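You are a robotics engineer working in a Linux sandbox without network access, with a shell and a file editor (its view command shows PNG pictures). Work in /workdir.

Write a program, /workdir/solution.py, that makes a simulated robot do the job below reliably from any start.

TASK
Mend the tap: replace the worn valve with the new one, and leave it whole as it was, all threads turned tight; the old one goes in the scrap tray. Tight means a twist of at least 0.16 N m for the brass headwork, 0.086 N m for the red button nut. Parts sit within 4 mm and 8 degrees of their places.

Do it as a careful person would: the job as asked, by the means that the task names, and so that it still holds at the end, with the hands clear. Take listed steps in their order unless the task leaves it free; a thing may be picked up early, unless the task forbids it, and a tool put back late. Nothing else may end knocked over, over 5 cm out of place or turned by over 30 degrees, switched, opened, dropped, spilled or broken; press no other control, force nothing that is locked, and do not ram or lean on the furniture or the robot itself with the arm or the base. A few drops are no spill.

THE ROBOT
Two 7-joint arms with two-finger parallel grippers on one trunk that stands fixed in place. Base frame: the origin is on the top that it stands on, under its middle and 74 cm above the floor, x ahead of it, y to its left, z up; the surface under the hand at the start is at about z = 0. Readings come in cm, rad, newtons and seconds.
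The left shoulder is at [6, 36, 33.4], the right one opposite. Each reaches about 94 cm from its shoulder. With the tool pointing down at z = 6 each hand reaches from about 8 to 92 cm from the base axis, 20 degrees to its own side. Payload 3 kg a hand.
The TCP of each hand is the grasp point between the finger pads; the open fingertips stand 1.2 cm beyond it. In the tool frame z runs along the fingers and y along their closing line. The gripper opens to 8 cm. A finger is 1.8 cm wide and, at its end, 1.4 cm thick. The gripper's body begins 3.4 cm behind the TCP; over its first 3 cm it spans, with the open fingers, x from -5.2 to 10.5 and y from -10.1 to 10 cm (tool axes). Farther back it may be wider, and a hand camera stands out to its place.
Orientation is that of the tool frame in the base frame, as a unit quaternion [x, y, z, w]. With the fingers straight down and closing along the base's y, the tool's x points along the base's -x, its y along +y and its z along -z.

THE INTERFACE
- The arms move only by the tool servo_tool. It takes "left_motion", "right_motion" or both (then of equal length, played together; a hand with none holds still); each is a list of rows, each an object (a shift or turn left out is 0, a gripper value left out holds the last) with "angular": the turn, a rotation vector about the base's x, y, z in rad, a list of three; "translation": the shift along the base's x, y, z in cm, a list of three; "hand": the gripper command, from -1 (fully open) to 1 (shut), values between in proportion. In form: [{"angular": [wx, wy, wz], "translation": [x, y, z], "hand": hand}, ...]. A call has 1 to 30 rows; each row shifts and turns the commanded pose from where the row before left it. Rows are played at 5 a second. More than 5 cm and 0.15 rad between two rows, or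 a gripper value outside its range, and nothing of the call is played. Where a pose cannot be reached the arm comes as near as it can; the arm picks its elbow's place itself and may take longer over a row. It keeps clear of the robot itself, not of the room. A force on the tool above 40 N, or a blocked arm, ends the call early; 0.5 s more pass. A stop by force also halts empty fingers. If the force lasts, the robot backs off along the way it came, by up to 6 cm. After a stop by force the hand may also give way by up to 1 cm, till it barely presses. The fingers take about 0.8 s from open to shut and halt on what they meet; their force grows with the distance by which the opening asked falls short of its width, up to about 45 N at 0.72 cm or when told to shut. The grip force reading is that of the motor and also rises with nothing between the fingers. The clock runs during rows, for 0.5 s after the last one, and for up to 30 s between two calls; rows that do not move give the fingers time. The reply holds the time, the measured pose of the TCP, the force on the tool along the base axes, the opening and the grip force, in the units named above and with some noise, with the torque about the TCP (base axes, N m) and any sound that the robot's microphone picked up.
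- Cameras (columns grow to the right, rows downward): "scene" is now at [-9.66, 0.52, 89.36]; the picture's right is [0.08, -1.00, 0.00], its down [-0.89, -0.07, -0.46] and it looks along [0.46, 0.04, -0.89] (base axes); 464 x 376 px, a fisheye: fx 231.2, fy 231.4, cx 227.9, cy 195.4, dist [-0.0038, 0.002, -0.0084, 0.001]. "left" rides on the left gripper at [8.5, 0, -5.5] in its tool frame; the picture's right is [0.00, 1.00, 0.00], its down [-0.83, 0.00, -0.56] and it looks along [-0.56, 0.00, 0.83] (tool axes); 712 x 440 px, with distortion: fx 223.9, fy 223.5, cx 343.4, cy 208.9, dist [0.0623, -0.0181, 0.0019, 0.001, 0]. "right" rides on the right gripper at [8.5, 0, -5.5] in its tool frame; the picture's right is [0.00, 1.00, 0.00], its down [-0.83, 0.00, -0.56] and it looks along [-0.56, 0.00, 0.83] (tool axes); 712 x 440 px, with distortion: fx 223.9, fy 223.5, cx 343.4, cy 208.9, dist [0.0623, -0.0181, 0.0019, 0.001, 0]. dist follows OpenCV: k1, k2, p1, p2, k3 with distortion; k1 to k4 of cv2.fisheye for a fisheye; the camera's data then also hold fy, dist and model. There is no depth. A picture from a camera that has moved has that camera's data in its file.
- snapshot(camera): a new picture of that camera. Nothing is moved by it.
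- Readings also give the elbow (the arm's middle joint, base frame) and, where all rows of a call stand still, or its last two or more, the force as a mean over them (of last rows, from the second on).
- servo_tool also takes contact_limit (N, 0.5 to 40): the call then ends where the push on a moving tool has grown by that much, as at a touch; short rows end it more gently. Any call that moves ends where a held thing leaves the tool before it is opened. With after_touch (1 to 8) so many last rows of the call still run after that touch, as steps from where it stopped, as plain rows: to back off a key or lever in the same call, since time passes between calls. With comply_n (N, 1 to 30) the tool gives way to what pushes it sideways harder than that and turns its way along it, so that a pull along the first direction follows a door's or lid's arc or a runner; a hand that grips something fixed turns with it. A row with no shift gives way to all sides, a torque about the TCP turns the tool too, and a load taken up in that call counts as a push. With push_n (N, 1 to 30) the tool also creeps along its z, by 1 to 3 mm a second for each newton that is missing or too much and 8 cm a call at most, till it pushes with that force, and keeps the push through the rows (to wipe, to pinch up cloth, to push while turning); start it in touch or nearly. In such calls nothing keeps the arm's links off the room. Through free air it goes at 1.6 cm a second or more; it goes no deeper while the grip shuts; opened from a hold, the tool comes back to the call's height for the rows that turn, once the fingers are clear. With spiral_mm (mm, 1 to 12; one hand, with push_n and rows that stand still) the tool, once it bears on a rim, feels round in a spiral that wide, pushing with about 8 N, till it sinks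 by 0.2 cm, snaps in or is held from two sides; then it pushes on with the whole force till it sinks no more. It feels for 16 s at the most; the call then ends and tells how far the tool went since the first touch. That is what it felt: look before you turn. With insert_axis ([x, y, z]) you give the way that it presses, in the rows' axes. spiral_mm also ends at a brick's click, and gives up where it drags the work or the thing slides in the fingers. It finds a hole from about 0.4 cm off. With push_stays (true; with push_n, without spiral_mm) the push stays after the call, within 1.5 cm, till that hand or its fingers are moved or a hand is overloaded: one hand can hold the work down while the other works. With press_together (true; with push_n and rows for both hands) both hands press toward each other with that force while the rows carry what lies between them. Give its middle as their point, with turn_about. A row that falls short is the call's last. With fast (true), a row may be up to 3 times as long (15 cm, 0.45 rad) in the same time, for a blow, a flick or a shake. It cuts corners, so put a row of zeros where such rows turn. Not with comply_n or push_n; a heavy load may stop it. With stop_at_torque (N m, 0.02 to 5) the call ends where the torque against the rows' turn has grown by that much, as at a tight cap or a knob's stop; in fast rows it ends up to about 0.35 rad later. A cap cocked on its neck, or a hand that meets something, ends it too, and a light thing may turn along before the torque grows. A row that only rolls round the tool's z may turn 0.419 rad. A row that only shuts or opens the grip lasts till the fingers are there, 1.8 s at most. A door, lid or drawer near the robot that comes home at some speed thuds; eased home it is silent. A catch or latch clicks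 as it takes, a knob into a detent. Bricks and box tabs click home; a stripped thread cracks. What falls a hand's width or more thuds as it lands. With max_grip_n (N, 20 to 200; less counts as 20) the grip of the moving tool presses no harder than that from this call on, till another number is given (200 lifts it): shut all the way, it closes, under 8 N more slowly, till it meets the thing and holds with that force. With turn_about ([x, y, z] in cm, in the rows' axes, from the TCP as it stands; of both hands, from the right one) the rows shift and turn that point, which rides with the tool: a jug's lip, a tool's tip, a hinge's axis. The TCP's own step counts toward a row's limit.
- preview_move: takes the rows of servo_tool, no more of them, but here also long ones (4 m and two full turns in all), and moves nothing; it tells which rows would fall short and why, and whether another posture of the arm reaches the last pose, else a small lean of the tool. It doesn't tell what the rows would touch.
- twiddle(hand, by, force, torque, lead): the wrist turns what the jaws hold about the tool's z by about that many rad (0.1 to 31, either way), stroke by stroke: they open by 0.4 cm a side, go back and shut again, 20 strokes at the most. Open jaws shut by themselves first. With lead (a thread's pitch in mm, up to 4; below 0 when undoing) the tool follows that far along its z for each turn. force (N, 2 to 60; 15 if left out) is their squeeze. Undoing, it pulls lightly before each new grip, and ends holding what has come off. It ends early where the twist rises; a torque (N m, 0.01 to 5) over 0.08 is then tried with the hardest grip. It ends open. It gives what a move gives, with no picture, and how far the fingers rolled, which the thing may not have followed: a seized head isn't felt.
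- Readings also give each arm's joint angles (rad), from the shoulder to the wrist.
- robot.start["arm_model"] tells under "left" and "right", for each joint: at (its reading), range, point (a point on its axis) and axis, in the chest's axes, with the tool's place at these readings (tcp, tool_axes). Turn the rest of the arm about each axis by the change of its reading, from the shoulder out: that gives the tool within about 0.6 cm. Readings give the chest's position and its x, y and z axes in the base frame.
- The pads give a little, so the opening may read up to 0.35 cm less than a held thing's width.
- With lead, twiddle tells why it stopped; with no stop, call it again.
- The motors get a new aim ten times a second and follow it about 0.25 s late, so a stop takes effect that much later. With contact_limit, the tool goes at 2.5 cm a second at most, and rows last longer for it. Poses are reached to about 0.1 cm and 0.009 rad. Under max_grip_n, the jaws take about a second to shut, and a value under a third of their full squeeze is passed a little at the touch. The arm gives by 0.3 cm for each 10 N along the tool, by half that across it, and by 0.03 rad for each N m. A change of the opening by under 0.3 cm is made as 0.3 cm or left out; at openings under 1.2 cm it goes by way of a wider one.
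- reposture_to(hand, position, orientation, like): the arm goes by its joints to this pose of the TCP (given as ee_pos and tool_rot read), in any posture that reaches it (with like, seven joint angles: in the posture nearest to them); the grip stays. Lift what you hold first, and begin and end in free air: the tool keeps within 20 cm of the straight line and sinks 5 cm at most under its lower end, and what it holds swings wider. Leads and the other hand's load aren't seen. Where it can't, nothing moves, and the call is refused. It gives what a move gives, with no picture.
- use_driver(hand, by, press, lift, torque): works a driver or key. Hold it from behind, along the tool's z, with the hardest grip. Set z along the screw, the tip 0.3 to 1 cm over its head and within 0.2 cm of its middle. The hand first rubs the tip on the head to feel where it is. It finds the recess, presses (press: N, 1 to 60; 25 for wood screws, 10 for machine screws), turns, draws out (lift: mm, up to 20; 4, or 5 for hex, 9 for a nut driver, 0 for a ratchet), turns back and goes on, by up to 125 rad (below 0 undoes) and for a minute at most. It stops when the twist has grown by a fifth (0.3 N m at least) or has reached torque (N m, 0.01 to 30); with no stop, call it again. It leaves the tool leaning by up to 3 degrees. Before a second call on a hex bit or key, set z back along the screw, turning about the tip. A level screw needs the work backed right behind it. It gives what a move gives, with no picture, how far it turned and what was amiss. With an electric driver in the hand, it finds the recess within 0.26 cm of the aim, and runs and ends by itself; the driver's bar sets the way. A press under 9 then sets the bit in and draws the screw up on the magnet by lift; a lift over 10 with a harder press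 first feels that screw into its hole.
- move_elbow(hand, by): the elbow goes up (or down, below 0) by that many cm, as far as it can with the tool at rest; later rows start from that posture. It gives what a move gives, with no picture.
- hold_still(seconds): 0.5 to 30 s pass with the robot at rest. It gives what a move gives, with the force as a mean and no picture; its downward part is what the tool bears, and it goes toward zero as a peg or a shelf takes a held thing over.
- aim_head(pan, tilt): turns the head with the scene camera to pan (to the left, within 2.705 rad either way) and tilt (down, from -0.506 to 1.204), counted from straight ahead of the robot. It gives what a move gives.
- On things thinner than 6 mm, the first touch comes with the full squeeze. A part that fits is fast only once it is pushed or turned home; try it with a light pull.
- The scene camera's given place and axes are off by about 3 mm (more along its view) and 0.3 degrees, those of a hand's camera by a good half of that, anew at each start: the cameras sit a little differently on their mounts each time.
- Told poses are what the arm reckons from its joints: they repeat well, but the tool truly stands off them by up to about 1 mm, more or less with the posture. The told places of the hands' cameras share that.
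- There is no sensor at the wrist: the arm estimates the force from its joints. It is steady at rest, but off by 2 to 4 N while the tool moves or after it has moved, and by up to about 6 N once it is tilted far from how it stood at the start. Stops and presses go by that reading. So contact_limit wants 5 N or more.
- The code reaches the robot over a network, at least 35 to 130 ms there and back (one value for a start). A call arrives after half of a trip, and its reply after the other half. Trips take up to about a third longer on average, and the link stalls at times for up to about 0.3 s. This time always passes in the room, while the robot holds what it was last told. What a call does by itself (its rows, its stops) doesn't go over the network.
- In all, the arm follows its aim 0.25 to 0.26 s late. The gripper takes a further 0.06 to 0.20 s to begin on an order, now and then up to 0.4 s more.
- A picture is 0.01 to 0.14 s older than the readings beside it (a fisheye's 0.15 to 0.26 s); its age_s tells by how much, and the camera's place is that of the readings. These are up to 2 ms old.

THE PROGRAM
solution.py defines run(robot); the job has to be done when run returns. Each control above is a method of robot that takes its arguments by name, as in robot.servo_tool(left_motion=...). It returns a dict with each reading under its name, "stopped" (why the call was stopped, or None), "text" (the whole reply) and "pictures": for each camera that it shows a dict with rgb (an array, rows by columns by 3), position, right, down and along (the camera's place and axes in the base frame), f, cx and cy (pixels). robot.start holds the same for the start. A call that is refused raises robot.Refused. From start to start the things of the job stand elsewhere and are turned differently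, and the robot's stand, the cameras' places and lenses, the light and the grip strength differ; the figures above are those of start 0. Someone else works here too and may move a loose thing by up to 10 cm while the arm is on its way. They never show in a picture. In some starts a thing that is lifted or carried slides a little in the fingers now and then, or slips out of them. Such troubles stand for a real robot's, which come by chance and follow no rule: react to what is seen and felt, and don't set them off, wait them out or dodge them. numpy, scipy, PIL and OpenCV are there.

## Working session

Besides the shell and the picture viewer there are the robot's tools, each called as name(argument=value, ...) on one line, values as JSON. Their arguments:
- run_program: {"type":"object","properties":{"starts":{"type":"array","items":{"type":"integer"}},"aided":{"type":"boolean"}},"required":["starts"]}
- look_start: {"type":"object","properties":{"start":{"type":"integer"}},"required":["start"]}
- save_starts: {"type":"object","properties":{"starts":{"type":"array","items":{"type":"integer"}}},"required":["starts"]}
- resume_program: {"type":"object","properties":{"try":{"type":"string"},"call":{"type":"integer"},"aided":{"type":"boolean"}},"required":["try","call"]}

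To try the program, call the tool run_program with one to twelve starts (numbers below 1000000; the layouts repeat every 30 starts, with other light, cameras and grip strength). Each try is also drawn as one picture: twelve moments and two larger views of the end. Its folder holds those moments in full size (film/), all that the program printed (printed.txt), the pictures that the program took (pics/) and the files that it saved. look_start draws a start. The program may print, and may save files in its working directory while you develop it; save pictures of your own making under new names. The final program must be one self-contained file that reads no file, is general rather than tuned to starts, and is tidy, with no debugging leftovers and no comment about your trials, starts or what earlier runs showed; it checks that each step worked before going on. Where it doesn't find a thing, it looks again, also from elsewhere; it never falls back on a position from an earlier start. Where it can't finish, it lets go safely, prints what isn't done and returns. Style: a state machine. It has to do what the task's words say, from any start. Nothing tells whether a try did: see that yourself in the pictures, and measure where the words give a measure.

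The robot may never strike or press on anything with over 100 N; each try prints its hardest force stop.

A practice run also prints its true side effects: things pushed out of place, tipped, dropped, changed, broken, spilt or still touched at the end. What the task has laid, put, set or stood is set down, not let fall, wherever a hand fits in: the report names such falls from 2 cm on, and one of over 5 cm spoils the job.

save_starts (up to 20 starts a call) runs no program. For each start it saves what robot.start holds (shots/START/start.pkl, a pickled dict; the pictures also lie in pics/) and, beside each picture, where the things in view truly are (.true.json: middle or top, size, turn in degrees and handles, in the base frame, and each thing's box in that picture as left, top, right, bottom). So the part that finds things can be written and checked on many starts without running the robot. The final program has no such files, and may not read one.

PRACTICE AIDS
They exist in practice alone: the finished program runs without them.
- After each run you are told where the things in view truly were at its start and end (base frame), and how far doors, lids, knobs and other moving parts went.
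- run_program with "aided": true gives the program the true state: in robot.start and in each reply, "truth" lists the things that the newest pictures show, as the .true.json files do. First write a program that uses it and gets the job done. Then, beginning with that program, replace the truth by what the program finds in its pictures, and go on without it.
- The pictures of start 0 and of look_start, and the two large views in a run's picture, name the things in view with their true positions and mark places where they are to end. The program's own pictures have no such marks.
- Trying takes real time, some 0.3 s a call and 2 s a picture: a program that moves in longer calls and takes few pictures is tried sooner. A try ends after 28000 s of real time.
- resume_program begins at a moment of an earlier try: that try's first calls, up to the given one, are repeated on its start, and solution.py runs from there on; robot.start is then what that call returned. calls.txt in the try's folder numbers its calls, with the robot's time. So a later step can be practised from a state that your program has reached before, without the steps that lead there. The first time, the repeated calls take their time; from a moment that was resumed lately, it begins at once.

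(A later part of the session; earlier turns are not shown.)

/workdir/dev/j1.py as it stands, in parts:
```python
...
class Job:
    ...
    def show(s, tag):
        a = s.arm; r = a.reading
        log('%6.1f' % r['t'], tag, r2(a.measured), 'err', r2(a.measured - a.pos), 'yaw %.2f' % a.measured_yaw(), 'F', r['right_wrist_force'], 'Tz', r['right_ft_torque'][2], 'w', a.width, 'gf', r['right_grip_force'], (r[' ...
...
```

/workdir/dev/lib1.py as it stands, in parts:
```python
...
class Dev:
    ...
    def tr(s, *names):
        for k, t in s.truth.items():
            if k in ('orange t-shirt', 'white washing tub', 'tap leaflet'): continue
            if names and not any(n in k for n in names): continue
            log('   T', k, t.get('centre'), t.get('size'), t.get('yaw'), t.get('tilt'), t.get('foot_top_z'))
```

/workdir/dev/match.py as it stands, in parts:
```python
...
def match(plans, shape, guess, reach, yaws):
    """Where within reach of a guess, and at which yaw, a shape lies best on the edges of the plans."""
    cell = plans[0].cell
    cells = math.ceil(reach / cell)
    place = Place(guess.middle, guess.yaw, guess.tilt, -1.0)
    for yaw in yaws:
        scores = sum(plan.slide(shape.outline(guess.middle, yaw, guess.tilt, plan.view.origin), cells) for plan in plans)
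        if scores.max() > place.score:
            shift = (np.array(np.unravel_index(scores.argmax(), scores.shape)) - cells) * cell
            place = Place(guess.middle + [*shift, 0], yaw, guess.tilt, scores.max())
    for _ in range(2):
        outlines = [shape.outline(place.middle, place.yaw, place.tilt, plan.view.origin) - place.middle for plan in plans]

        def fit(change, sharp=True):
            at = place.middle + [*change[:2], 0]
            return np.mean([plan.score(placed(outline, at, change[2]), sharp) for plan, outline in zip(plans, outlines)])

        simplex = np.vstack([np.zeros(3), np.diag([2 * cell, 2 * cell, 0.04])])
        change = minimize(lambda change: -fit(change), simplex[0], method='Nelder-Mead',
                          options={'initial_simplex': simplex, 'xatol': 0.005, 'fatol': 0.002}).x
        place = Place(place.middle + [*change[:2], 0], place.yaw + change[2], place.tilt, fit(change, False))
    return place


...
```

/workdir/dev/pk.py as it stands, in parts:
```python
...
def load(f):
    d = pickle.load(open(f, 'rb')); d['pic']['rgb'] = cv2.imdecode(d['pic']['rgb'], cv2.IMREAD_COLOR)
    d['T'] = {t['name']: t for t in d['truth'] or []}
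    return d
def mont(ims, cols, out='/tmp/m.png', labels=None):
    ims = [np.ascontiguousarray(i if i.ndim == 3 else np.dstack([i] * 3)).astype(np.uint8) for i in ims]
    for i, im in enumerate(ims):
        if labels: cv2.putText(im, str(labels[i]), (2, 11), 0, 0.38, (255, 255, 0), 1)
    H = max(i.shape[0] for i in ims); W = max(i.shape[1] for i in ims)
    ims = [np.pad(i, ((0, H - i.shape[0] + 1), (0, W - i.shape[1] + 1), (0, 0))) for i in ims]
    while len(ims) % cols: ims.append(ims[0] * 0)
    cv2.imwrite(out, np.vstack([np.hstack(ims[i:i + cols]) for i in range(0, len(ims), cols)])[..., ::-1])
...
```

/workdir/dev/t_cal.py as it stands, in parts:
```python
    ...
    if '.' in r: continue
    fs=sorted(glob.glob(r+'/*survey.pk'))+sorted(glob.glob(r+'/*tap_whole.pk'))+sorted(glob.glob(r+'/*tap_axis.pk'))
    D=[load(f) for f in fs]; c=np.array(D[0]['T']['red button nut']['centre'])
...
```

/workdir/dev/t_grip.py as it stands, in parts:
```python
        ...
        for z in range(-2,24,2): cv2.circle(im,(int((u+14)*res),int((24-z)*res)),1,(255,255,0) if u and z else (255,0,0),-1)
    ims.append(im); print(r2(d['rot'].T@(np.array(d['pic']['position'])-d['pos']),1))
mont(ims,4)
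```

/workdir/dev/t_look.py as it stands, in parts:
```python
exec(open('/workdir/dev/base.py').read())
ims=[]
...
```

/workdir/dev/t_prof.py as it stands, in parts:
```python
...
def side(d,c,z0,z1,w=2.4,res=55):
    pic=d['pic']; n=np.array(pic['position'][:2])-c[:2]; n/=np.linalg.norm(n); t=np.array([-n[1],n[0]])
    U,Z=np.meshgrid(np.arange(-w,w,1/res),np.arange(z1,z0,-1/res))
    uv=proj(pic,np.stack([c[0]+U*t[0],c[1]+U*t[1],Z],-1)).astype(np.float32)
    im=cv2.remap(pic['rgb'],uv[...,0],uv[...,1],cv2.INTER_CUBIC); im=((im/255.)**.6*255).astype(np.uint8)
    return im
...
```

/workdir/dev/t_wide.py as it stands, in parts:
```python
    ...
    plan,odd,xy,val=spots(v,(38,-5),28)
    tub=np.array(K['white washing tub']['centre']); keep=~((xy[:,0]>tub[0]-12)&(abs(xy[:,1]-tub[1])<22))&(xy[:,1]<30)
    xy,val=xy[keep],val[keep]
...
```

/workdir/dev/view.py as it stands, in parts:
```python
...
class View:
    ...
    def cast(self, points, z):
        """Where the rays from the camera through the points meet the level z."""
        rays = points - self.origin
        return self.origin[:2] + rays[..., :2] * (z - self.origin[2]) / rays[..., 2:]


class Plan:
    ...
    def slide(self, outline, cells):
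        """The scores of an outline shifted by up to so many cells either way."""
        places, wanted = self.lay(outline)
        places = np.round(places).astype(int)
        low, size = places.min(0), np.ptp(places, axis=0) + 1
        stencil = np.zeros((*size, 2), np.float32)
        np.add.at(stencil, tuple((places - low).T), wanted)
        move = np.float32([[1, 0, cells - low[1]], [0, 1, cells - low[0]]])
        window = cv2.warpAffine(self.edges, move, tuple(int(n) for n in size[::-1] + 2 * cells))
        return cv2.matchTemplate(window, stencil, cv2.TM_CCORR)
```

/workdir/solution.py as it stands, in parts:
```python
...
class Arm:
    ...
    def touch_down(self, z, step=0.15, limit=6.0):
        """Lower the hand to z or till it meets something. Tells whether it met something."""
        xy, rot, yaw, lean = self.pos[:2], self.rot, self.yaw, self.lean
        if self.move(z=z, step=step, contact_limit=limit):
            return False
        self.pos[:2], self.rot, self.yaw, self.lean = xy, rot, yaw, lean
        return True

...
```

View /tmp/m.png

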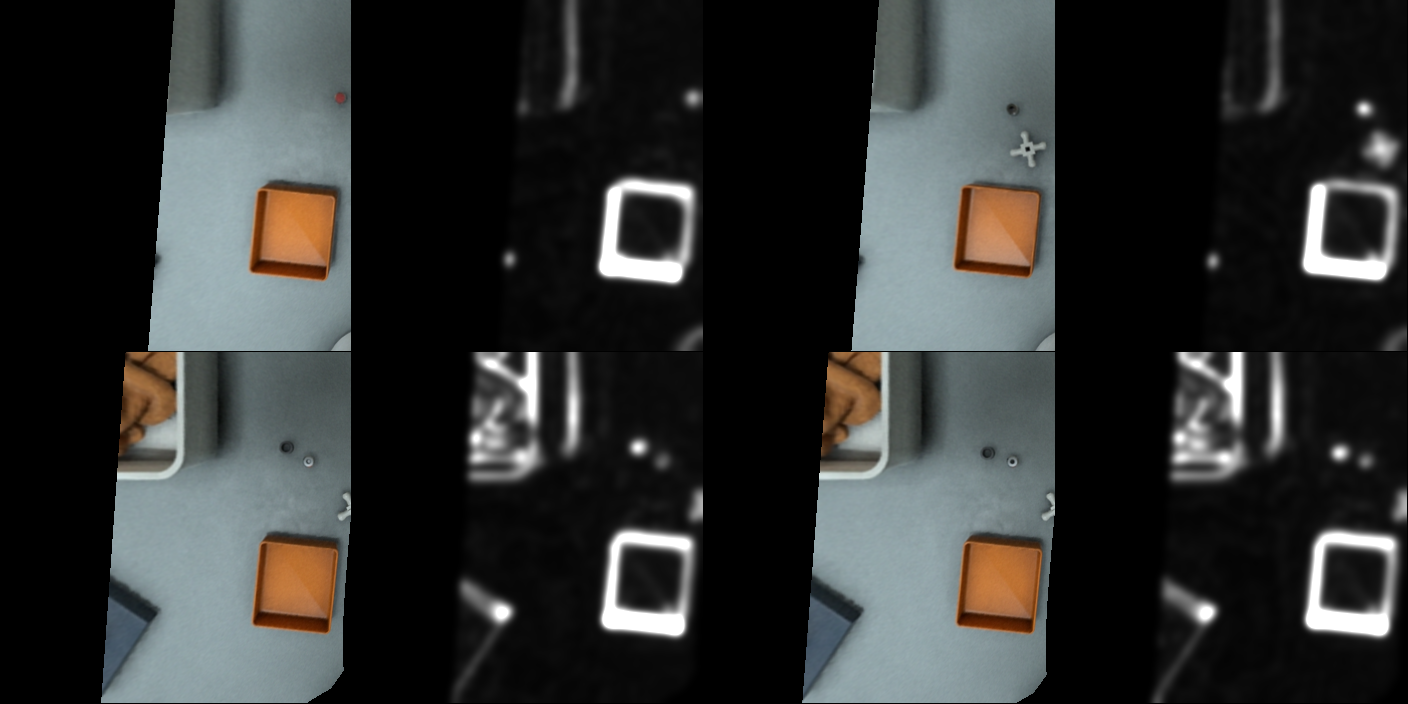

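```bash
cd /workdir/dev; mkdir -p s; cat > s/a_arm.py <<'E'
"""Mends the tap with the right hand: strips it, puts the worn valve in the scrap tray, and builds
it up again round the new valve. Lengths are in cm, angles in rad, all in the base frame."""

import math
from collections import Counter
from dataclasses import dataclass, replace
from itertools import product

import cv2
import numpy as np
from scipy.ndimage import map_coordinates
from scipy.optimize import least_squares, minimize
from scipy.spatial.transform import Rotation

TURN = 2 * math.pi
QUARTER = math.pi / 2


class Trouble(Exception):
    """A step did not work out."""


def wrap(angle, period=TURN):
    return (angle + period / 2) % period - period / 2


def heading(yaw):
    return np.array([math.cos(yaw), math.sin(yaw)])


def point(xy, z):
    return np.array([xy[0], xy[1], z], float)


def distance(one, other):
    """The distance between two places, seen from above."""
    return math.hypot(one[0] - other[0], one[1] - other[1])


# --------------------------------------------------------------------------------------------------
# The arm
# --------------------------------------------------------------------------------------------------

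SHOULDER = {'left': np.array([6.0, 36.0]), 'right': np.array([6.0, -36.0])}
FINGERS_DOWN = Rotation.from_quat([0, 1, 0, 0])
TIP = 1.2


def orientation(yaw, lean=0.0):
    return Rotation.from_euler('yz', [-lean, yaw]) * FINGERS_DOWN


@dataclass
class Pose:
    """The TCP, the hand's yaw (the camera trails along it) and its lean (below 0: the camera goes up)."""
    pos: np.ndarray
    yaw: float
    lean: float = 0.0

    @property
    def rot(self):
        return orientation(self.yaw, self.lean)

    def at(self, z):
        return replace(self, pos=point(self.pos, z))

    def way_to(self, other, count):
        return [Pose(self.pos + share * (other.pos - self.pos), self.yaw + share * (other.yaw - self.yaw),
                     self.lean + share * (other.lean - self.lean)) for share in np.arange(1, count + 1) / count]


class Arm:
    """Moves one hand, and keeps track of the pose that it was last told."""

    def __init__(self, robot, side):
        self.robot, self.side, self.reading = robot, side, robot.start
        self.adopt()

    @property
    def measured(self):
        return np.array(self.reading[self.side + '_ee_pos'], float)

    @property
    def width(self):
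        return float(self.reading[self.side + '_grip_width'])

    @property
    def joints(self):
        return np.array(self.reading[self.side + '_joint angles'], float)

    def bearing(self, xy):
        away = xy[:2] - SHOULDER[self.side]
        return math.atan2(away[1], away[0])

    def yaw_range(self, xy):
        """The yaws that the right wrist can take with the hand over xy."""
        return self.bearing(xy) - 1.75, self.bearing(xy) + 3.25

    def adopt(self):
        """Take the measured pose as the one that was told."""
        self.rot = Rotation.from_quat(self.reading[self.side + '_tool_rot'])
        _, closing, along = self.rot.as_matrix().T
        rough = self.bearing(self.measured) + self.joints[6] * (1 if self.side == 'left' else -1)
        yaw = rough + wrap(math.atan2(-closing[0], closing[1]) - rough)
        lean = math.atan2(along[:2] @ heading(yaw), -along[2])
        self.pose = Pose(self.measured, yaw, lean if abs(lean) > 0.04 else 0.0)

    def play(self, rows, **options):
        for first in range(0, len(rows), 30):
            self.reading = self.robot.servo_tool(**{self.side + '_motion': rows[first:first + 30]}, **options)
            if self.reading['stopped']:
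                self.adopt()
                return False
        return True

    def follow(self, aim, count, rolling=False, width=None, **options):
        """Play evenly spaced rows to a pose, each rounded so that the rounding does not add up."""
        rows, at, rot = [], self.pose.pos, self.rot
        for pose in self.pose.way_to(aim, count):
            wanted = self.rot * Rotation.from_euler('z', self.pose.yaw - pose.yaw) if rolling else pose.rot
            shift, turn = np.round(pose.pos - at, 2), np.round((wanted * rot.inv()).as_rotvec(), 3)
            rows.append({'translation': shift.tolist(), 'angular': turn.tolist()})
            at, rot = at + shift, Rotation.from_rotvec(turn) * rot
        if width is not None:
            rows[0]['hand'] = float(1 - width / 4)
        if not self.play(rows, **options):
            return False
        self.pose, self.rot = replace(aim, pos=point(at, self.measured[2]) if 'push_n' in options else at), rot
        return True

    def move(self, aim, step=3.5, **options):
        """Go straight to a pose. Tells whether nothing stopped the hand."""
        turn = math.hypot(aim.yaw - self.pose.yaw, aim.lean - self.pose.lean) + (self.pose.rot * self.rot.inv()).magnitude()
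        count = max(1, math.ceil(np.linalg.norm(aim.pos - self.pose.pos) / step), math.ceil(turn / 0.135))
        return self.follow(aim, count, **options)

    def roll(self, yaw, rise=0.0, step=0.4, **options):
        """Turn the upright hand about its own axis. Tells whether nothing stopped it."""
        count = max(1, math.ceil(abs(yaw - self.pose.yaw) / step))
        return self.follow(Pose(self.pose.pos + [0, 0, rise], yaw), count, rolling=True, **options)

    def open(self, width):
        self.play([{'hand': float(1 - width / 4)}])

    def shut(self, force):
        self.play([{'hand': 1.0}], max_grip_n=force)

    def use(self, control, **arguments):
        """Call one of the robot's own routines, and go on from where it leaves the hand."""
        self.reading = control(hand=self.side, **arguments)
        self.adopt()

    def reaches(self, poses):
        """Whether the hand can go through these poses one after the other."""
        rows = [{'translation': (after.pos - before.pos).tolist(), 'angular': (after.rot * before.rot.inv()).as_rotvec().tolist()}
                for before, after in zip([self.pose, *poses], poses)]
        return 'every row is in reach' in self.robot.preview_move(**{self.side + '_motion': rows})['text']
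E
cat > s/b_see.py <<'E'


# --------------------------------------------------------------------------------------------------
# Seeing. A picture of the hand camera is redrawn as the plan of a level plane. Things are found by
# laying the outline that they would have on the edges in that plan.
# --------------------------------------------------------------------------------------------------

class View:
    """A picture of the hand camera, put right by the error of the camera's told place.

    The error is a shift and a turn in the camera's own axes, then a shift along the base's x and y."""

    def __init__(self, picture, error):
        self.picture = picture
        told = np.array([picture['right'], picture['down'], picture['along']], float).T
        self.origin = np.asarray(picture['position'], float) + told @ error[:3] + point(error[6:], 0)
        self.axes = told @ Rotation.from_rotvec(error[3:6]).as_matrix()

    def pixels(self, points):
        """Where points show in the picture, and whether they do so clear of the fingers."""
        picture = self.picture
        k1, k2, p1, p2, k3 = picture['dist']
        local = (points - self.origin) @ self.axes
        depth = np.maximum(local[..., 2], 1e-3)
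        x, y = local[..., 0] / depth, local[..., 1] / depth
        square = np.minimum(x * x + y * y, 4.0)
        gain = 1 + square * (k1 + square * (k2 + square * k3))
        u = picture['cx'] + picture['f'] * (x * gain + 2 * p1 * x * y + p2 * (square + 2 * x * x))
        v = picture['cy'] + picture['fy'] * (y * gain + 2 * p2 * x * y + p1 * (square + 2 * y * y))
        rows, columns = picture['rgb'].shape[:2]
        return u, v, (square < 3.3) & (y < 0.24) & (u > 1) & (u < columns - 2) & (v > 1) & (v < rows - 2)

    def cast(self, points, z):
        """Where the rays from the camera through the points meet the level z."""
        rays = points - self.origin
        return self.origin[:2] + rays[..., :2] * (z - self.origin[2]) / rays[..., 2:]


class Plan:
    """A view redrawn on a level square round a middle. Its rows go along x, its columns along y."""

    def __init__(self, view, middle, half, cell):
        self.view, self.z, self.cell, self.corner = view, middle[2], cell, middle[:2] - half
        steps = np.arange(round(2 * half / cell) + 1) * cell
        self.xy = self.corner + np.stack(np.meshgrid(steps, steps, indexing='ij'), -1)
        points = np.dstack([self.xy, np.full(self.xy.shape[:2], self.z)])
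        u, v, self.seen = view.pixels(points)
        cells_a_pixel = np.linalg.norm(points - view.origin, axis=-1) / view.picture['f'] / cell
        blur = max(0.7, 0.5 / cells_a_pixel[len(steps) // 2, len(steps) // 2])
        smooth = cv2.GaussianBlur(np.asarray(view.picture['rgb'], np.float32), (0, 0), blur)
        rgb = cv2.remap(smooth, np.float32(u), np.float32(v), cv2.INTER_CUBIC, borderMode=cv2.BORDER_REPLICATE)
        self.tone = np.log(rgb.clip(0, 255) + 12)
        scale = np.float32(np.maximum(cells_a_pixel, 1) * self.seen / 8)[..., None]
        along_x, along_y = (cv2.Sobel(self.tone, cv2.CV_32F, *order) * scale for order in ((0, 1), (1, 0)))
        self.steepness = np.sqrt(np.mean(along_x ** 2 + along_y ** 2, -1))
        slopes = np.dstack([np.mean(along_x ** 2 - along_y ** 2, -1), np.mean(2 * along_x * along_y, -1)])
        self.edges, self.ridges = (slopes / (self.steepness ** 2 + full ** 2)[..., None] for full in (0.03, 0.15))

    def tint(self, mix):
        """A mix of red over green and green over blue, which does not change with the brightness."""
        return np.float32(-np.diff(self.tone, axis=-1) @ mix * self.seen)

    def sample(self, field, points):
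        """The values of a field on this plan where the points show."""
        return map_coordinates(field, ((self.view.cast(points, self.z) - self.corner) / self.cell).T, order=1)

    def wanted(self, outline):
        """The edge value that each stroke of an outline calls for, weighted by its length."""
        run = np.diff(self.view.cast(outline, self.z), axis=1)[:, 0]
        length, doubled = np.linalg.norm(run, axis=1), 2 * np.arctan2(run[:, 1], run[:, 0])
        return -np.stack([np.cos(doubled), np.sin(doubled)], 1) * (length / length.sum())[:, None]

    def score(self, outline, sharp=False):
        """How well the edges follow an outline, from about 0 to 1. Sharp favours their steepest line."""
        field, wanted = self.ridges if sharp else self.edges, self.wanted(outline)
        return float(sum(self.sample(field[..., k], outline.mean(1)) @ wanted[:, k] for k in (0, 1)))

    def slide(self, outline, cells):
        """The scores of an outline shifted by up to so many cells either way."""
        places = np.round((self.view.cast(outline.mean(1), self.z) - self.corner) / self.cell).astype(int)
        low, size = places.min(0), np.ptp(places, axis=0) + 1
        stencil = np.zeros((*size, 2), np.float32)
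        np.add.at(stencil, tuple((places - low).T), self.wanted(outline))
        crop = np.float32([[1, 0, cells - low[1]], [0, 1, cells - low[0]]])
        window = cv2.warpAffine(self.edges, crop, tuple(int(n) for n in size[::-1] + 2 * cells))
        return cv2.matchTemplate(window, stencil, cv2.TM_CCORR)


RED, ORANGE, BRASS = (1.0, -1.5), (1.0, 0.3), (-1.2, 1.0)


@dataclass
class Place:
    """A thing's middle, its yaw, how far its axis tilts towards that yaw, and how well it showed."""
    middle: np.ndarray
    yaw: float = 0.0
    tilt: float = 0.0
    score: float = 0.0

    @property
    def xy(self):
        return self.middle[:2]

    @property
    def rot(self):
        return Rotation.from_euler('yz', [self.tilt, self.yaw])

    def put(self, points):
        """Points given in the thing's own axes, in the base frame."""
        return points @ self.rot.as_matrix().T + self.middle


def match(plans, shape, guess, reach, yaws=(0.0,)):
    """Where within reach of a guess, and at which of the yaws, a shape lies best on the edges."""
    cell = plans[0].cell
    cells, place = math.ceil(reach / cell), replace(guess, score=-math.inf)
    for yaw in yaws:
        scores = sum(plan.slide(shape.outline(replace(guess, yaw=yaw), plan.view.origin), cells) for plan in plans)
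        if scores.max() > place.score:
            shift = (np.array(np.unravel_index(scores.argmax(), scores.shape)) - cells) * cell
            place = Place(guess.middle + point(shift, 0), yaw, guess.tilt, scores.max())

    def fit(change, sharp=True):
        moved = Place(place.middle + point(change, 0), change[2])
        return np.mean([plan.score(moved.put(outline), sharp) for plan, outline in zip(plans, outlines)])

    simplex = np.vstack([np.zeros(3), np.diag([2 * cell, 2 * cell, 0.04])])
    for _ in range(2):
        outlines = [shape.outline(place, plan.view.origin) - place.middle for plan in plans]
        best = minimize(lambda change: -fit(change), simplex[0], method='Nelder-Mead',
                        options={'initial_simplex': simplex, 'xatol': 0.005, 'fatol': 0.002}).x
        place = Place(place.middle + point(best, 0), place.yaw + best[2], place.tilt, fit(best, False))
    return place


def locate(views, shape, guess, reach, yaws=(0.0,), cell=0.25):
    """Match a shape in views."""
    return match([Plan(view, guess.middle, reach + shape.span, cell) for view in views], shape, guess, reach, yaws)


def patch(views, mix, middle, half, size, allowed=lambda xy: True):
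    """The middle of the patch of that size in which the views show most of a tint, and how much that is."""
    plans = [Plan(view, middle, half, size / 9) for view in views]
    votes = sum(cv2.GaussianBlur(plan.tint(mix).clip(0, 1), (0, 0), 2.5) for plan in plans) * allowed(plans[0].xy)
    return point(plans[0].xy.reshape(-1, 2)[votes.argmax()], middle[2]), votes.max()


def oddities(view, before, middle, half):
    """The places where small things stand out from their surroundings and from an earlier view, if any."""
    plan = Plan(view, middle, half, 0.16)
    earlier = Plan(before, middle, half, 0.16) if before else None
    tone = 40 * (plan.tone - earlier.tone + 3 if earlier else plan.tone)
    odd = np.abs(tone - cv2.medianBlur(np.uint8(tone.clip(0, 255)), 31)).max(-1) / 40
    odd = cv2.GaussianBlur(np.float32(odd * plan.seen * (earlier.seen if earlier else 1)), (0, 0), 4)
    peaks = (odd == cv2.dilate(odd, np.ones((13, 13)))) & (odd > 0.07)
    return plan.xy[peaks][np.argsort(-odd[peaks])]
E
cat > s/c_things.py <<'E'


# --------------------------------------------------------------------------------------------------
# The things of the job
# --------------------------------------------------------------------------------------------------

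def strokes(lines, spacing):
    """Lines through points, cut into short strokes: an array by stroke, end and axis."""
    pieces = []
    for line in map(np.array, lines):
        for start, end in zip(line, line[1:]):
            points = np.linspace(start, end, int(np.linalg.norm(end - start) / spacing) + 2)
            pieces.append(np.stack([points[:-1], points[1:]], 1))
    return np.concatenate(pieces)


def ring(z, radius, sides=24):
    """A closed line round the upright axis; the radius is that of the circle inside it."""
    angles = (2 * np.arange(sides + 1) + 1) * math.pi / sides
    radius /= math.cos(math.pi / sides)
    return np.stack([radius * np.cos(angles), radius * np.sin(angles), np.full(sides + 1, z)], 1)


def rectangle(length, width):
    return ring(0, 0.5, 4) * [length, width, 1]


class Drawing:
    """A thing that is known by a few lines."""

    def __init__(self, *lines, spacing=0.4):
        self.lines = strokes(lines, spacing)
        self.span = 1 + np.linalg.norm(self.lines[..., :2], axis=-1).max() + 2 * self.lines[..., 2].max()

    def outline(self, place, eye):
        return place.put(self.lines)


class Solid:
    """A turned part: its rims from the foot up, as (height, radius) or (height, radius, sides), further
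    lines on it, the tilts at which it can rest, and the turn after which it looks the same again."""

    def __init__(self, rims, marks=(), tilts=(0.0,), symmetry=0.0):
        self.heights, self.radii = np.array([rim[:2] for rim in rims]).T
        self.height, self.tilts, self.symmetry = self.heights[-1], tilts, symmetry
        self.lines = strokes([*(ring(*rim) for rim in rims), *marks], 0.15)
        self.radius = np.linalg.norm(self.lines[..., :2], axis=-1).max()
        self.span = 1 + self.radius + self.height / 2
        self.half = np.array([0, 0, self.height / 2])

    def rest(self, tilt):
        """How high its middle lies over what it rests on."""
        points = self.lines[:, 0] - self.half
        return float(np.max(np.hypot(points[:, 0], points[:, 1]) * math.sin(tilt) - points[:, 2] * math.cos(tilt)))

    def outline(self, place, eye):
        """The rims, marks and flanks that can be seen from the eye."""
        eye = place.rot.inv().apply(eye - place.middle) + self.half
        lines = [self.lines]
        for h0, r0, h1, r1 in zip(self.heights, self.radii, self.heights[1:], self.radii[1:]):
            graze = (r0 + (r1 - r0) / max(h1 - h0, 1e-3) * (eye[2] - h0)) / max(math.hypot(*eye[:2]), 1e-3)
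            if h1 - h0 > 0.1 and abs(graze) < 1:
                sides = math.atan2(eye[1], eye[0]) + np.array([-1, 1]) * math.acos(graze)
                lines.append(strokes([[point(r0 * heading(side), h0), point(r1 * heading(side), h1)] for side in sides], 0.15))
        lines = np.concatenate(lines)
        rays = eye - lines.mean(1)
        probes = lines.mean(1) + np.geomspace(0.08, 6, 24)[:, None, None] * rays / np.linalg.norm(rays, axis=1)[:, None]
        inside = np.hypot(probes[..., 0], probes[..., 1]) < np.interp(probes[..., 2], self.heights, self.radii, 0, 0) - 0.02
        return place.put(lines[~inside.any(0)] - self.half)

    def evidence(self, plans, place):
        """What speaks for or against a place, besides the outline."""
        return 0.0


class Nut(Solid):
    """The nut tells which way up it is by its red button."""

    def evidence(self, plans, place):
        button, axis = place.put(ring(0, 0.4) + self.half), place.rot.apply([0, 0, 1])
        reds = [np.mean(plan.sample(plan.tint(RED), button) > 0.25) for plan in plans
                if axis @ (plan.view.origin - place.middle) > 0.25 * np.linalg.norm(plan.view.origin - place.middle)]
        return 0.5 * (np.mean(reds) - 0.5) if reds else 0.0


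class Handle(Solid):
    """The handle tells which way up it is by the seams in the underside of its hub."""
    SEAMS = strokes([[[0.45 * x, y, -0.65], [0.9 * x, y, -0.65]] for x in (-1, 1) for y in (-0.54, -0.34, 0.34, 0.54)], 0.1)

    def evidence(self, plans, place):
        if place.tilt == 0:
            return 0.0
        return max(np.mean([plan.score(replace(place, yaw=place.yaw + turn).put(self.SEAMS)) for plan in plans])
                   for turn in (0, QUARTER)) - 0.15


@dataclass(eq=False)
class Part:
    """A part of the tap. Its heights count from its foot."""
    name: str
    shape: Solid
    seat: float             # the level of its foot on the tap
    entry: float            # the level of its foot where it may first meet the tap
    grip: float             # the TCP's height on it when it is held upright
    width: float            # the opening then
    opening: float          # the opening that passes over it
    side_grip: tuple        # the height at which it is held when it has fallen over, and the opening then
    shoulder: tuple         # the height of a face that the fingertips can feel on the tap, and the opening for that
    turns: int = 0          # of its thread
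    pitch: float = 0.0
    torque: float = 0.0     # to tighten it with, in N m

    @property
    def mouth(self):
        """The level of its foot when it stands loose on the tap."""
        return self.seat + self.turns * self.pitch


SPOKE = np.array([[0.97, 0.45, 0.65], [1.6, 0.45, 0.65], [2.3, 0.65, 0.65], [2.72, 0.55, 0.65], [2.9, 0.25, 0.65]])
SPOKES = [Place(np.zeros(3), k * QUARTER).put(np.vstack([SPOKE, SPOKE[::-1] * [1, -1, 1]])) for k in range(4)]

NUT = Part('red button nut',
           Nut([(0, 0.68), (0.22, 0.9), (1.1, 0.9), (1.2, 0.73)], [ring(0, 0.3)], (0, QUARTER, math.pi)),
           seat=15.0, entry=15.6, grip=1.42, width=1.8, opening=2.9, side_grip=(0.6, 1.8), shoulder=(1.2, 0.0),
           turns=6, pitch=0.095, torque=0.13)
HANDLE = Part('cross handle',
              Handle([(0, 0.96, 4), (1.3, 0.96, 4)], [*SPOKES, ring(0, 0.37, 4), ring(1.3, 0.37, 4)], (0, math.pi), QUARTER),
              seat=13.7, entry=15.6, grip=1.38, width=2.9, opening=6.0, side_grip=(0.65, 5.7), shoulder=(1.3, 1.3))
COLLAR = Part('spindle collar',
              Solid([(0, 1.02), (1.2, 1.02)], [ring(0, 0.62), ring(1.2, 0.62)], (0, QUARTER)),
              seat=12.5, entry=15.6, grip=1.4, width=2.0, opening=3.2, side_grip=(0.6, 2.0), shoulder=(1.2, 1.4))
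COVER = Part('bell cover',
             Solid([(0, 2.05), (1.75, 2.05), (2.5, 1.7), (3.0, 0.62)], [ring(0, 1.7)], (0, QUARTER, 2.0, math.pi)),
             seat=9.5, entry=13.4, grip=2.8, width=4.0, opening=5.4, side_grip=(1.1, 4.0), shoulder=(2.95, 1.6))
HEADWORK = Part('brass headwork',
                Solid([(0, 1.1), (0.6, 1.1), (0.6, 1.3, 6), (2.2, 1.3, 6), (2.2, 0.87), (2.8, 0.87), (2.8, 0.52), (4.8, 0.52),
                       (4.8, 0.32, 4), (6.05, 0.32, 4), (6.05, 0.22), (6.7, 0.22)], (), (0, 1.815), math.pi),
                seat=8.9, entry=11.4, grip=3.6, width=1.75, opening=3.5, side_grip=(4.2, 1.0), shoulder=(2.2, 2.2),
                turns=3, pitch=0.2, torque=0.22)
NEW_VALVE = Part('new valve',
                 Solid([(0, 1.05), (0.6, 1.05), (0.6, 0.3), (3.3, 0.3)], (), (0, 1.87)),
                 seat=8.1, entry=9.5, grip=2.9, width=0.55, opening=2.4, side_grip=(2.4, 0.55), shoulder=(3.3, 0.0))
WORN_VALVE = replace(NEW_VALVE, name='worn valve')
MENDED = [NEW_VALVE, HEADWORK, COVER, COLLAR, HANDLE, NUT]

BUTTON = Drawing(ring(0, 0.73), spacing=0.1)
PLATE = Drawing(rectangle(16, 14) + [1.5, 0, 0])
TRAY = Drawing(rectangle(12, 13))
BOARD = Drawing(rectangle(10, 10))
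TUB = Drawing(rectangle(23, 30))
LEAFLET = Drawing([[8, -21, 15], [0, -21, 0], [0, 21, 0], [8, 21, 15]])
BUTTON_TOP, BODY_TOP, PLATE_TOP, TRAY_RIM, TRAY_FLOOR, BOARD_TOP, TUB_RIM = 16.2, 9.5, 2.3, 2.5, 0.4, 0.9, 9.0


def find_button(views, near, reach):
    """The red button on the whole tap, or None."""
    middle, redness = patch(views, RED, point(near, BUTTON_TOP), reach, 1.3)
    return locate(views, BUTTON, Place(middle), 0.4, cell=0.05) if redness > 0.3 else None


def fit_camera(sightings):
    """The tap's axis and the camera's error that best explain the button's places in uncorrected views."""
    def misses(unknowns):
        button, error = point(unknowns, BUTTON_TOP), np.append(unknowns[2:], [0, 0])
        pixels = [np.subtract(View(view.picture, error).pixels(button)[:2], view.pixels(place.middle)[:2])
                  for view, place in sightings]
        return np.append(np.ravel(pixels) / 0.6, unknowns[2:] / np.repeat([0.17, 0.003], 3))

    unknowns = least_squares(misses, np.append(sightings[-1][1].xy, np.zeros(6)), loss='soft_l1', f_scale=2.0).x
    return unknowns[:2], np.append(unknowns[2:], [0, 0])


def find_part(views, shape, xy, floors, reach, cell=0.05, tilts=None):
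    """The likeliest place and posture of a part that rests near xy on one of these levels."""
    found = []
    for floor, tilt in product(floors, tilts or shape.tilts):
        guess = Place(point(xy, floor + shape.rest(tilt)), 0.0, tilt)
        plans = [Plan(view, guess.middle, reach + shape.span, cell) for view in views]
        lying = 0 < tilt < math.pi
        for yaws in np.arange(0, TURN, TURN / 48).reshape(2, -1) if lying else [np.arange(0, shape.symmetry + 0.01, 0.1)]:
            place = match(plans, shape, guess, reach, yaws)
            found.append(replace(place, score=place.score + shape.evidence(plans, place)))
    return max(found, key=lambda place: place.score)
E
```

```text
(no output)
```

```bash
cd /workdir/dev; cat > s/d_room.py <<'E'


# --------------------------------------------------------------------------------------------------
# The room: what stands where, and how low the hand may go
# --------------------------------------------------------------------------------------------------

def lattice(*spans, spacing=1.7):
    """Points that fill a box, given by its spans along x, y and z."""
    steps = [np.linspace(low, high, math.ceil(abs(high - low) / spacing) + 1) for low, high in spans]
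    return np.stack(np.meshgrid(*steps), -1).reshape(-1, 3)


HAND = np.vstack([lattice((-2, 2), (-10.2, 10.2), (-3.4, -11.5)), lattice((-5.3, -3), (-1.8, 1.8), (-4.6, -8.1)),
                  lattice((7.6, 10.1), (-1.8, 1.8), (-4.9, -6)), lattice((3, 11.2), (-1.8, 1.8), (-6.7, -9.5)),
                  lattice((-4, 4), (-4, 4), (-10, -25), spacing=2.7)])
FINGER = np.vstack([lattice((-0.9, 0.9), (0, 1.4), (TIP, -1.5), spacing=0.5), lattice((-1, 1), (1, 2.6), (-1.6, -3.4), spacing=0.8)])
WRIST = lattice((-5, 5), (-5, 5), (-5, 5), spacing=2.5)
LOOSE_TOP = 7.0
TUB_TOP = 11.5


@dataclass
class Block:
    """An upright box on the table. With a slope, its top rises from its near side."""
    xy: np.ndarray
    yaw: float
    length: float
    width: float
    top: float
    slope: float = 1e4

    def local(self, points):
        return (points[..., :2] - self.xy) @ np.stack([heading(self.yaw), heading(self.yaw + QUARTER)], 1)

    def gap(self, points):
        """How far outside it the points are, seen from above; below 0 inside."""
        beyond = np.abs(self.local(points)) - [self.length / 2, self.width / 2]
        return np.linalg.norm(np.maximum(beyond, 0), axis=-1) + np.minimum(beyond.max(-1), 0)

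    def height(self, points, margin):
        ramp = self.slope * (self.local(points)[..., 0] + self.length / 2 + margin)
        return np.where(self.gap(points) < margin, np.minimum(self.top, ramp), 0.0)


@dataclass
class Hold:
    """How a part sits in the hand: its middle and axis in the tool frame, and its yaw less the hand's."""
    part: Part
    middle: np.ndarray
    axis: np.ndarray
    spin: float
    width: float

    @classmethod
    def of(cls, part, place, pose, width):
        back = pose.rot.inv()
        return cls(part, back.apply(place.middle - pose.pos), back.apply(place.rot.apply([0, 0, 1])), place.yaw - pose.yaw, width)

    def place(self, pose):
        axis = pose.rot.apply(self.axis)
        tilt = math.acos(np.clip(axis[2], -1, 1))
        yaw = math.atan2(axis[1], axis[0]) if math.sin(tilt) > 0.1 else pose.yaw + self.spin
        return Place(pose.pos + pose.rot.apply(self.middle), yaw, tilt)

    def pose(self, xy, floor, yaw, lean):
        """The pose of the hand at which the part rests on a level at xy."""
        place = self.place(Pose(np.zeros(3), yaw, lean))
        return Pose(point(xy, floor + self.part.shape.rest(place.tilt)) - place.middle, yaw, lean)


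class Room:
    """What is known of the things on the table."""

    def __init__(self):
        self.tap = self.tray = self.board = self.tub = self.leaflet = None
        self.stack = [WORN_VALVE, *MENDED[1:]]
        self.loose = {}
        self.bare = np.zeros((0, 2))

    def see_tray(self, views, near, reach):
        """Find the scrap tray by its colour and its rim. Tells whether it showed."""
        away_from_tub = (lambda xy: self.tub_block().gap(xy) > 6) if self.tub else (lambda xy: True)
        middle, _ = patch(views, ORANGE, point(near, TRAY_RIM), reach, 9.0, away_from_tub)
        tray = locate(views, TRAY, Place(middle), 4.0, np.arange(0, math.pi, 0.06), cell=0.15)
        if tray.score > 0.25:
            self.tray = tray
        return tray.score > 0.25

    def see_rest(self, views):
        """Find the spares board, the things that stand in the way, and the bare table."""
        def find(shape, middle, reach, yaws):
            place = locate(views, shape, Place(np.array(middle, float)), reach, yaws)
            place = locate(views, shape, place, 4.0, place.yaw + np.linspace(-0.06, 0.06, 7))
            return place if place.score > 0.25 else None

        self.board = find(BOARD, [35, 5, BOARD_TOP], 45, np.arange(0, QUARTER, 0.06))
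        self.tub = find(TUB, [50, 0, TUB_RIM], 35, np.arange(0, math.pi, 0.03))
        self.leaflet = find(LEAFLET, [45, 40, 0], 25, np.arange(-0.6, 0.6, 0.02))
        plans = [Plan(view, point(self.tap.xy, 0), 55, 0.5) for view in views]
        near = np.linalg.norm(plans[0].xy - self.tap.xy, axis=-1) < 25
        table = np.zeros(near.shape, bool)
        for plan in plans:
            smooth = cv2.erode(np.uint8((plan.steepness < 0.02) & plan.seen), np.ones((2, 2)))
            labels = cv2.connectedComponents(smooth, connectivity=4)[1]
            table |= labels == np.bincount(labels[near & (smooth > 0)], minlength=2)[1:].argmax() + 1
        table = cv2.morphologyEx(np.uint8(table), cv2.MORPH_CLOSE, np.ones((3, 3)))
        self.bare = plans[0].xy[::2, ::2][cv2.distanceTransform(table, cv2.DIST_L2, 3)[::2, ::2] > 8]

    def tub_block(self):
        return Block(self.tub.xy, self.tub.yaw, 23.5, 30.5, TUB_TOP)

    def tray_block(self):
        return Block(self.tray.xy, self.tray.yaw, 12, 13, TRAY_FLOOR)

    def floors(self):
        """The blocks that a part can rest on."""
        floors = [Block(self.tap.xy + 1.5 * heading(self.tap.yaw), self.tap.yaw, 16, 14, PLATE_TOP)]
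        if self.tray:
            floors.append(self.tray_block())
        if self.board:
            floors.append(Block(self.board.xy, self.board.yaw, 10, 10, BOARD_TOP))
        return floors

    def levels(self, xy):
        """The levels that a part at xy may rest on; near an edge there are two."""
        return sorted({max(float(floor.height(xy, margin)) for floor in self.floors()) for margin in (-0.8, 0.8)})

    def blocks(self, without=None):
        tap, top = self.tap, max([BODY_TOP] + [part.seat + part.shape.height for part in self.stack])
        across = 6.0 if HANDLE in self.stack else 4.4
        blocks = [*self.floors(), Block(tap.xy, tap.yaw, across, across, top),
                  Block(tap.xy + 4 * heading(tap.yaw), tap.yaw, 8, 2.6, BODY_TOP)]
        if self.tray:
            for yaw, (out, width) in zip(self.tray.yaw + QUARTER * np.arange(4), [(5.85, 13), (6.35, 12)] * 2):
                blocks.append(Block(self.tray.xy + out * heading(yaw), yaw, 0.7, width, TRAY_RIM))
        if self.tub:
            blocks.append(self.tub_block())
        if self.leaflet:
            blocks.append(Block(self.leaflet.xy + 9.7 * heading(self.leaflet.yaw), self.leaflet.yaw, 19.4, 43, 27, 1.9))
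        for part, place in self.loose.items():
            if part is not without:
                shape = part.shape
                length = 2 * shape.rest(abs(QUARTER - place.tilt))
                blocks.append(Block(place.xy, place.yaw, length, 2 * shape.radius, place.middle[2] + shape.rest(place.tilt)))
        return blocks

    def lowest(self, pose, opening, floor=0.0, margin=0.3, without=None, hold=None):
        """The lowest level of the TCP at which the hand is clear of the blocks and of a level floor."""
        rot, inward = pose.rot, (SHOULDER['right'] - pose.pos[:2]) / distance(pose.pos, SHOULDER['right'])
        leaning = rot * orientation(pose.yaw).inv()
        body = np.vstack([rot.apply(HAND), leaning.apply(point(8.8 * inward, 21)) + WRIST])
        finger = FINGER + [0, opening / 2, 0]
        fingers = rot.apply(np.vstack([finger, finger * [1, -1, 1]]))
        groups = [(body, margin + 0.7, 0.3), (fingers, margin, 0.08)]
        if hold:
            shape = hold.part.shape
            groups.append((hold.place(pose).put(shape.lines[::3, 0] - shape.half) - pose.pos, margin + 0.7, 0.3))
        blocks = [block for block in self.blocks(without) if block.gap(pose.pos) < 32]
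        return max(np.max(np.max([block.height(points + pose.pos, around) for block in blocks], 0, initial=floor) + over - points[:, 2])
                   for points, around, over in groups)

    def free_spots(self, part):
        """Places on the bare table with room for a part and for the hand round it, the nearest to the tap first."""
        spots = self.bare[np.abs(np.linalg.norm(self.bare - SHOULDER['right'], axis=1) - 48) < 18]
        for block in self.blocks(without=part):
            spots = spots[block.gap(spots) > (12.3 if block.top > 4.2 else 5.5)]
        return spots[np.argsort(np.linalg.norm(spots - self.tap.xy, axis=1))]

    def in_tray(self, part):
        return part in self.loose and self.tray_block().gap(self.loose[part].xy) < -0.8

    def could_lie_at(self, xy, part, view):
        """Whether something that shows at xy could be this part: no other part, and not hidden behind a block."""
        if any(other is not part and distance(xy, place.xy) < other.shape.span for other, place in self.loose.items()):
            return False
        ray = np.linspace(point(xy, PLATE_TOP + 0.5), view.origin, 40)
        return all(np.all(block.height(ray, 0.3) < ray[:, 2]) for block in self.blocks(without=part))
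E
cat > s/e_job.py <<'E'


# --------------------------------------------------------------------------------------------------
# The job: a state machine. Each state is a method that returns the next state, or raises Trouble.
# --------------------------------------------------------------------------------------------------

STATIONS = [Pose(np.array([24.0, 0, 38]), 0.0), Pose(np.array([40.0, -20, 36]), 0.0), Pose(np.array([32.0, 20, 36]), 0.6)]
SPARE_STATIONS = [Pose(np.array([46.0, 0, 34]), 0.0), Pose(np.array([42.0, -8, 34]), 2.6), Pose(np.array([38.0, 16, 34]), 3.2)]
LIGHT, FULL = 22, 200
PATIENCE = 10


class Job:
    def __init__(self, robot):
        self.robot, self.arm, self.room = robot, Arm(robot, 'right'), Room()
        self.error = np.zeros(8)        # of the hand camera's told place
        self.surveyed = []              # the pictures from the stations, to compare later ones with
        self.part = NUT                 # the part that is being worked on
        self.hold = None                # how it sits in the hand, while it is carried
        self.sound = 0                  # how many parts on the tap are known to sit as they should in the end
        self.unseen = []                # loose parts that have to be looked for
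        self.handle_yaw = None          # of the handle as it was found, from the spout
        self.square_yaw = None          # of the spindle's square once the headwork is tight, from the spout
        self.troubles = Counter()

    def run(self):
        state = self.survey
        while state:
            try:
                state = state()
            except (Trouble, self.robot.Refused) as trouble:
                print(f'{self.part.name}: {trouble}')
                self.troubles[self.part] += 1
                lost_cause = self.troubles[self.part] > PATIENCE or not self.room.tray
                state = None if state == self.give_up else self.give_up if lost_cause else self.recover
        self.report()

    def report(self):
        undone = [f'the {part.name} is not fitted' for part in MENDED[self.sound:]]
        if not self.room.in_tray(WORN_VALVE):
            undone.insert(0, 'the worn valve is not in the scrap tray')
        print('Not done: ' + ', '.join(undone) if undone else 'The tap is mended and the worn valve is in the scrap tray.')

    # ---- States ----------------------------------------------------------------------------------

    def survey(self):
        """Put the left hand aside and find the tap from above."""
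        left = Arm(self.robot, 'left')
        left.move(left.pose.at(46))
        left.move(Pose(np.array([38.0, 50, 46]), 0.0))
        self.go(self.arm.pose.at(max(self.arm.pose.pos[2], 38)), width=8.0)
        for stations in (STATIONS, SPARE_STATIONS):
            for station in stations:
                self.go(station)
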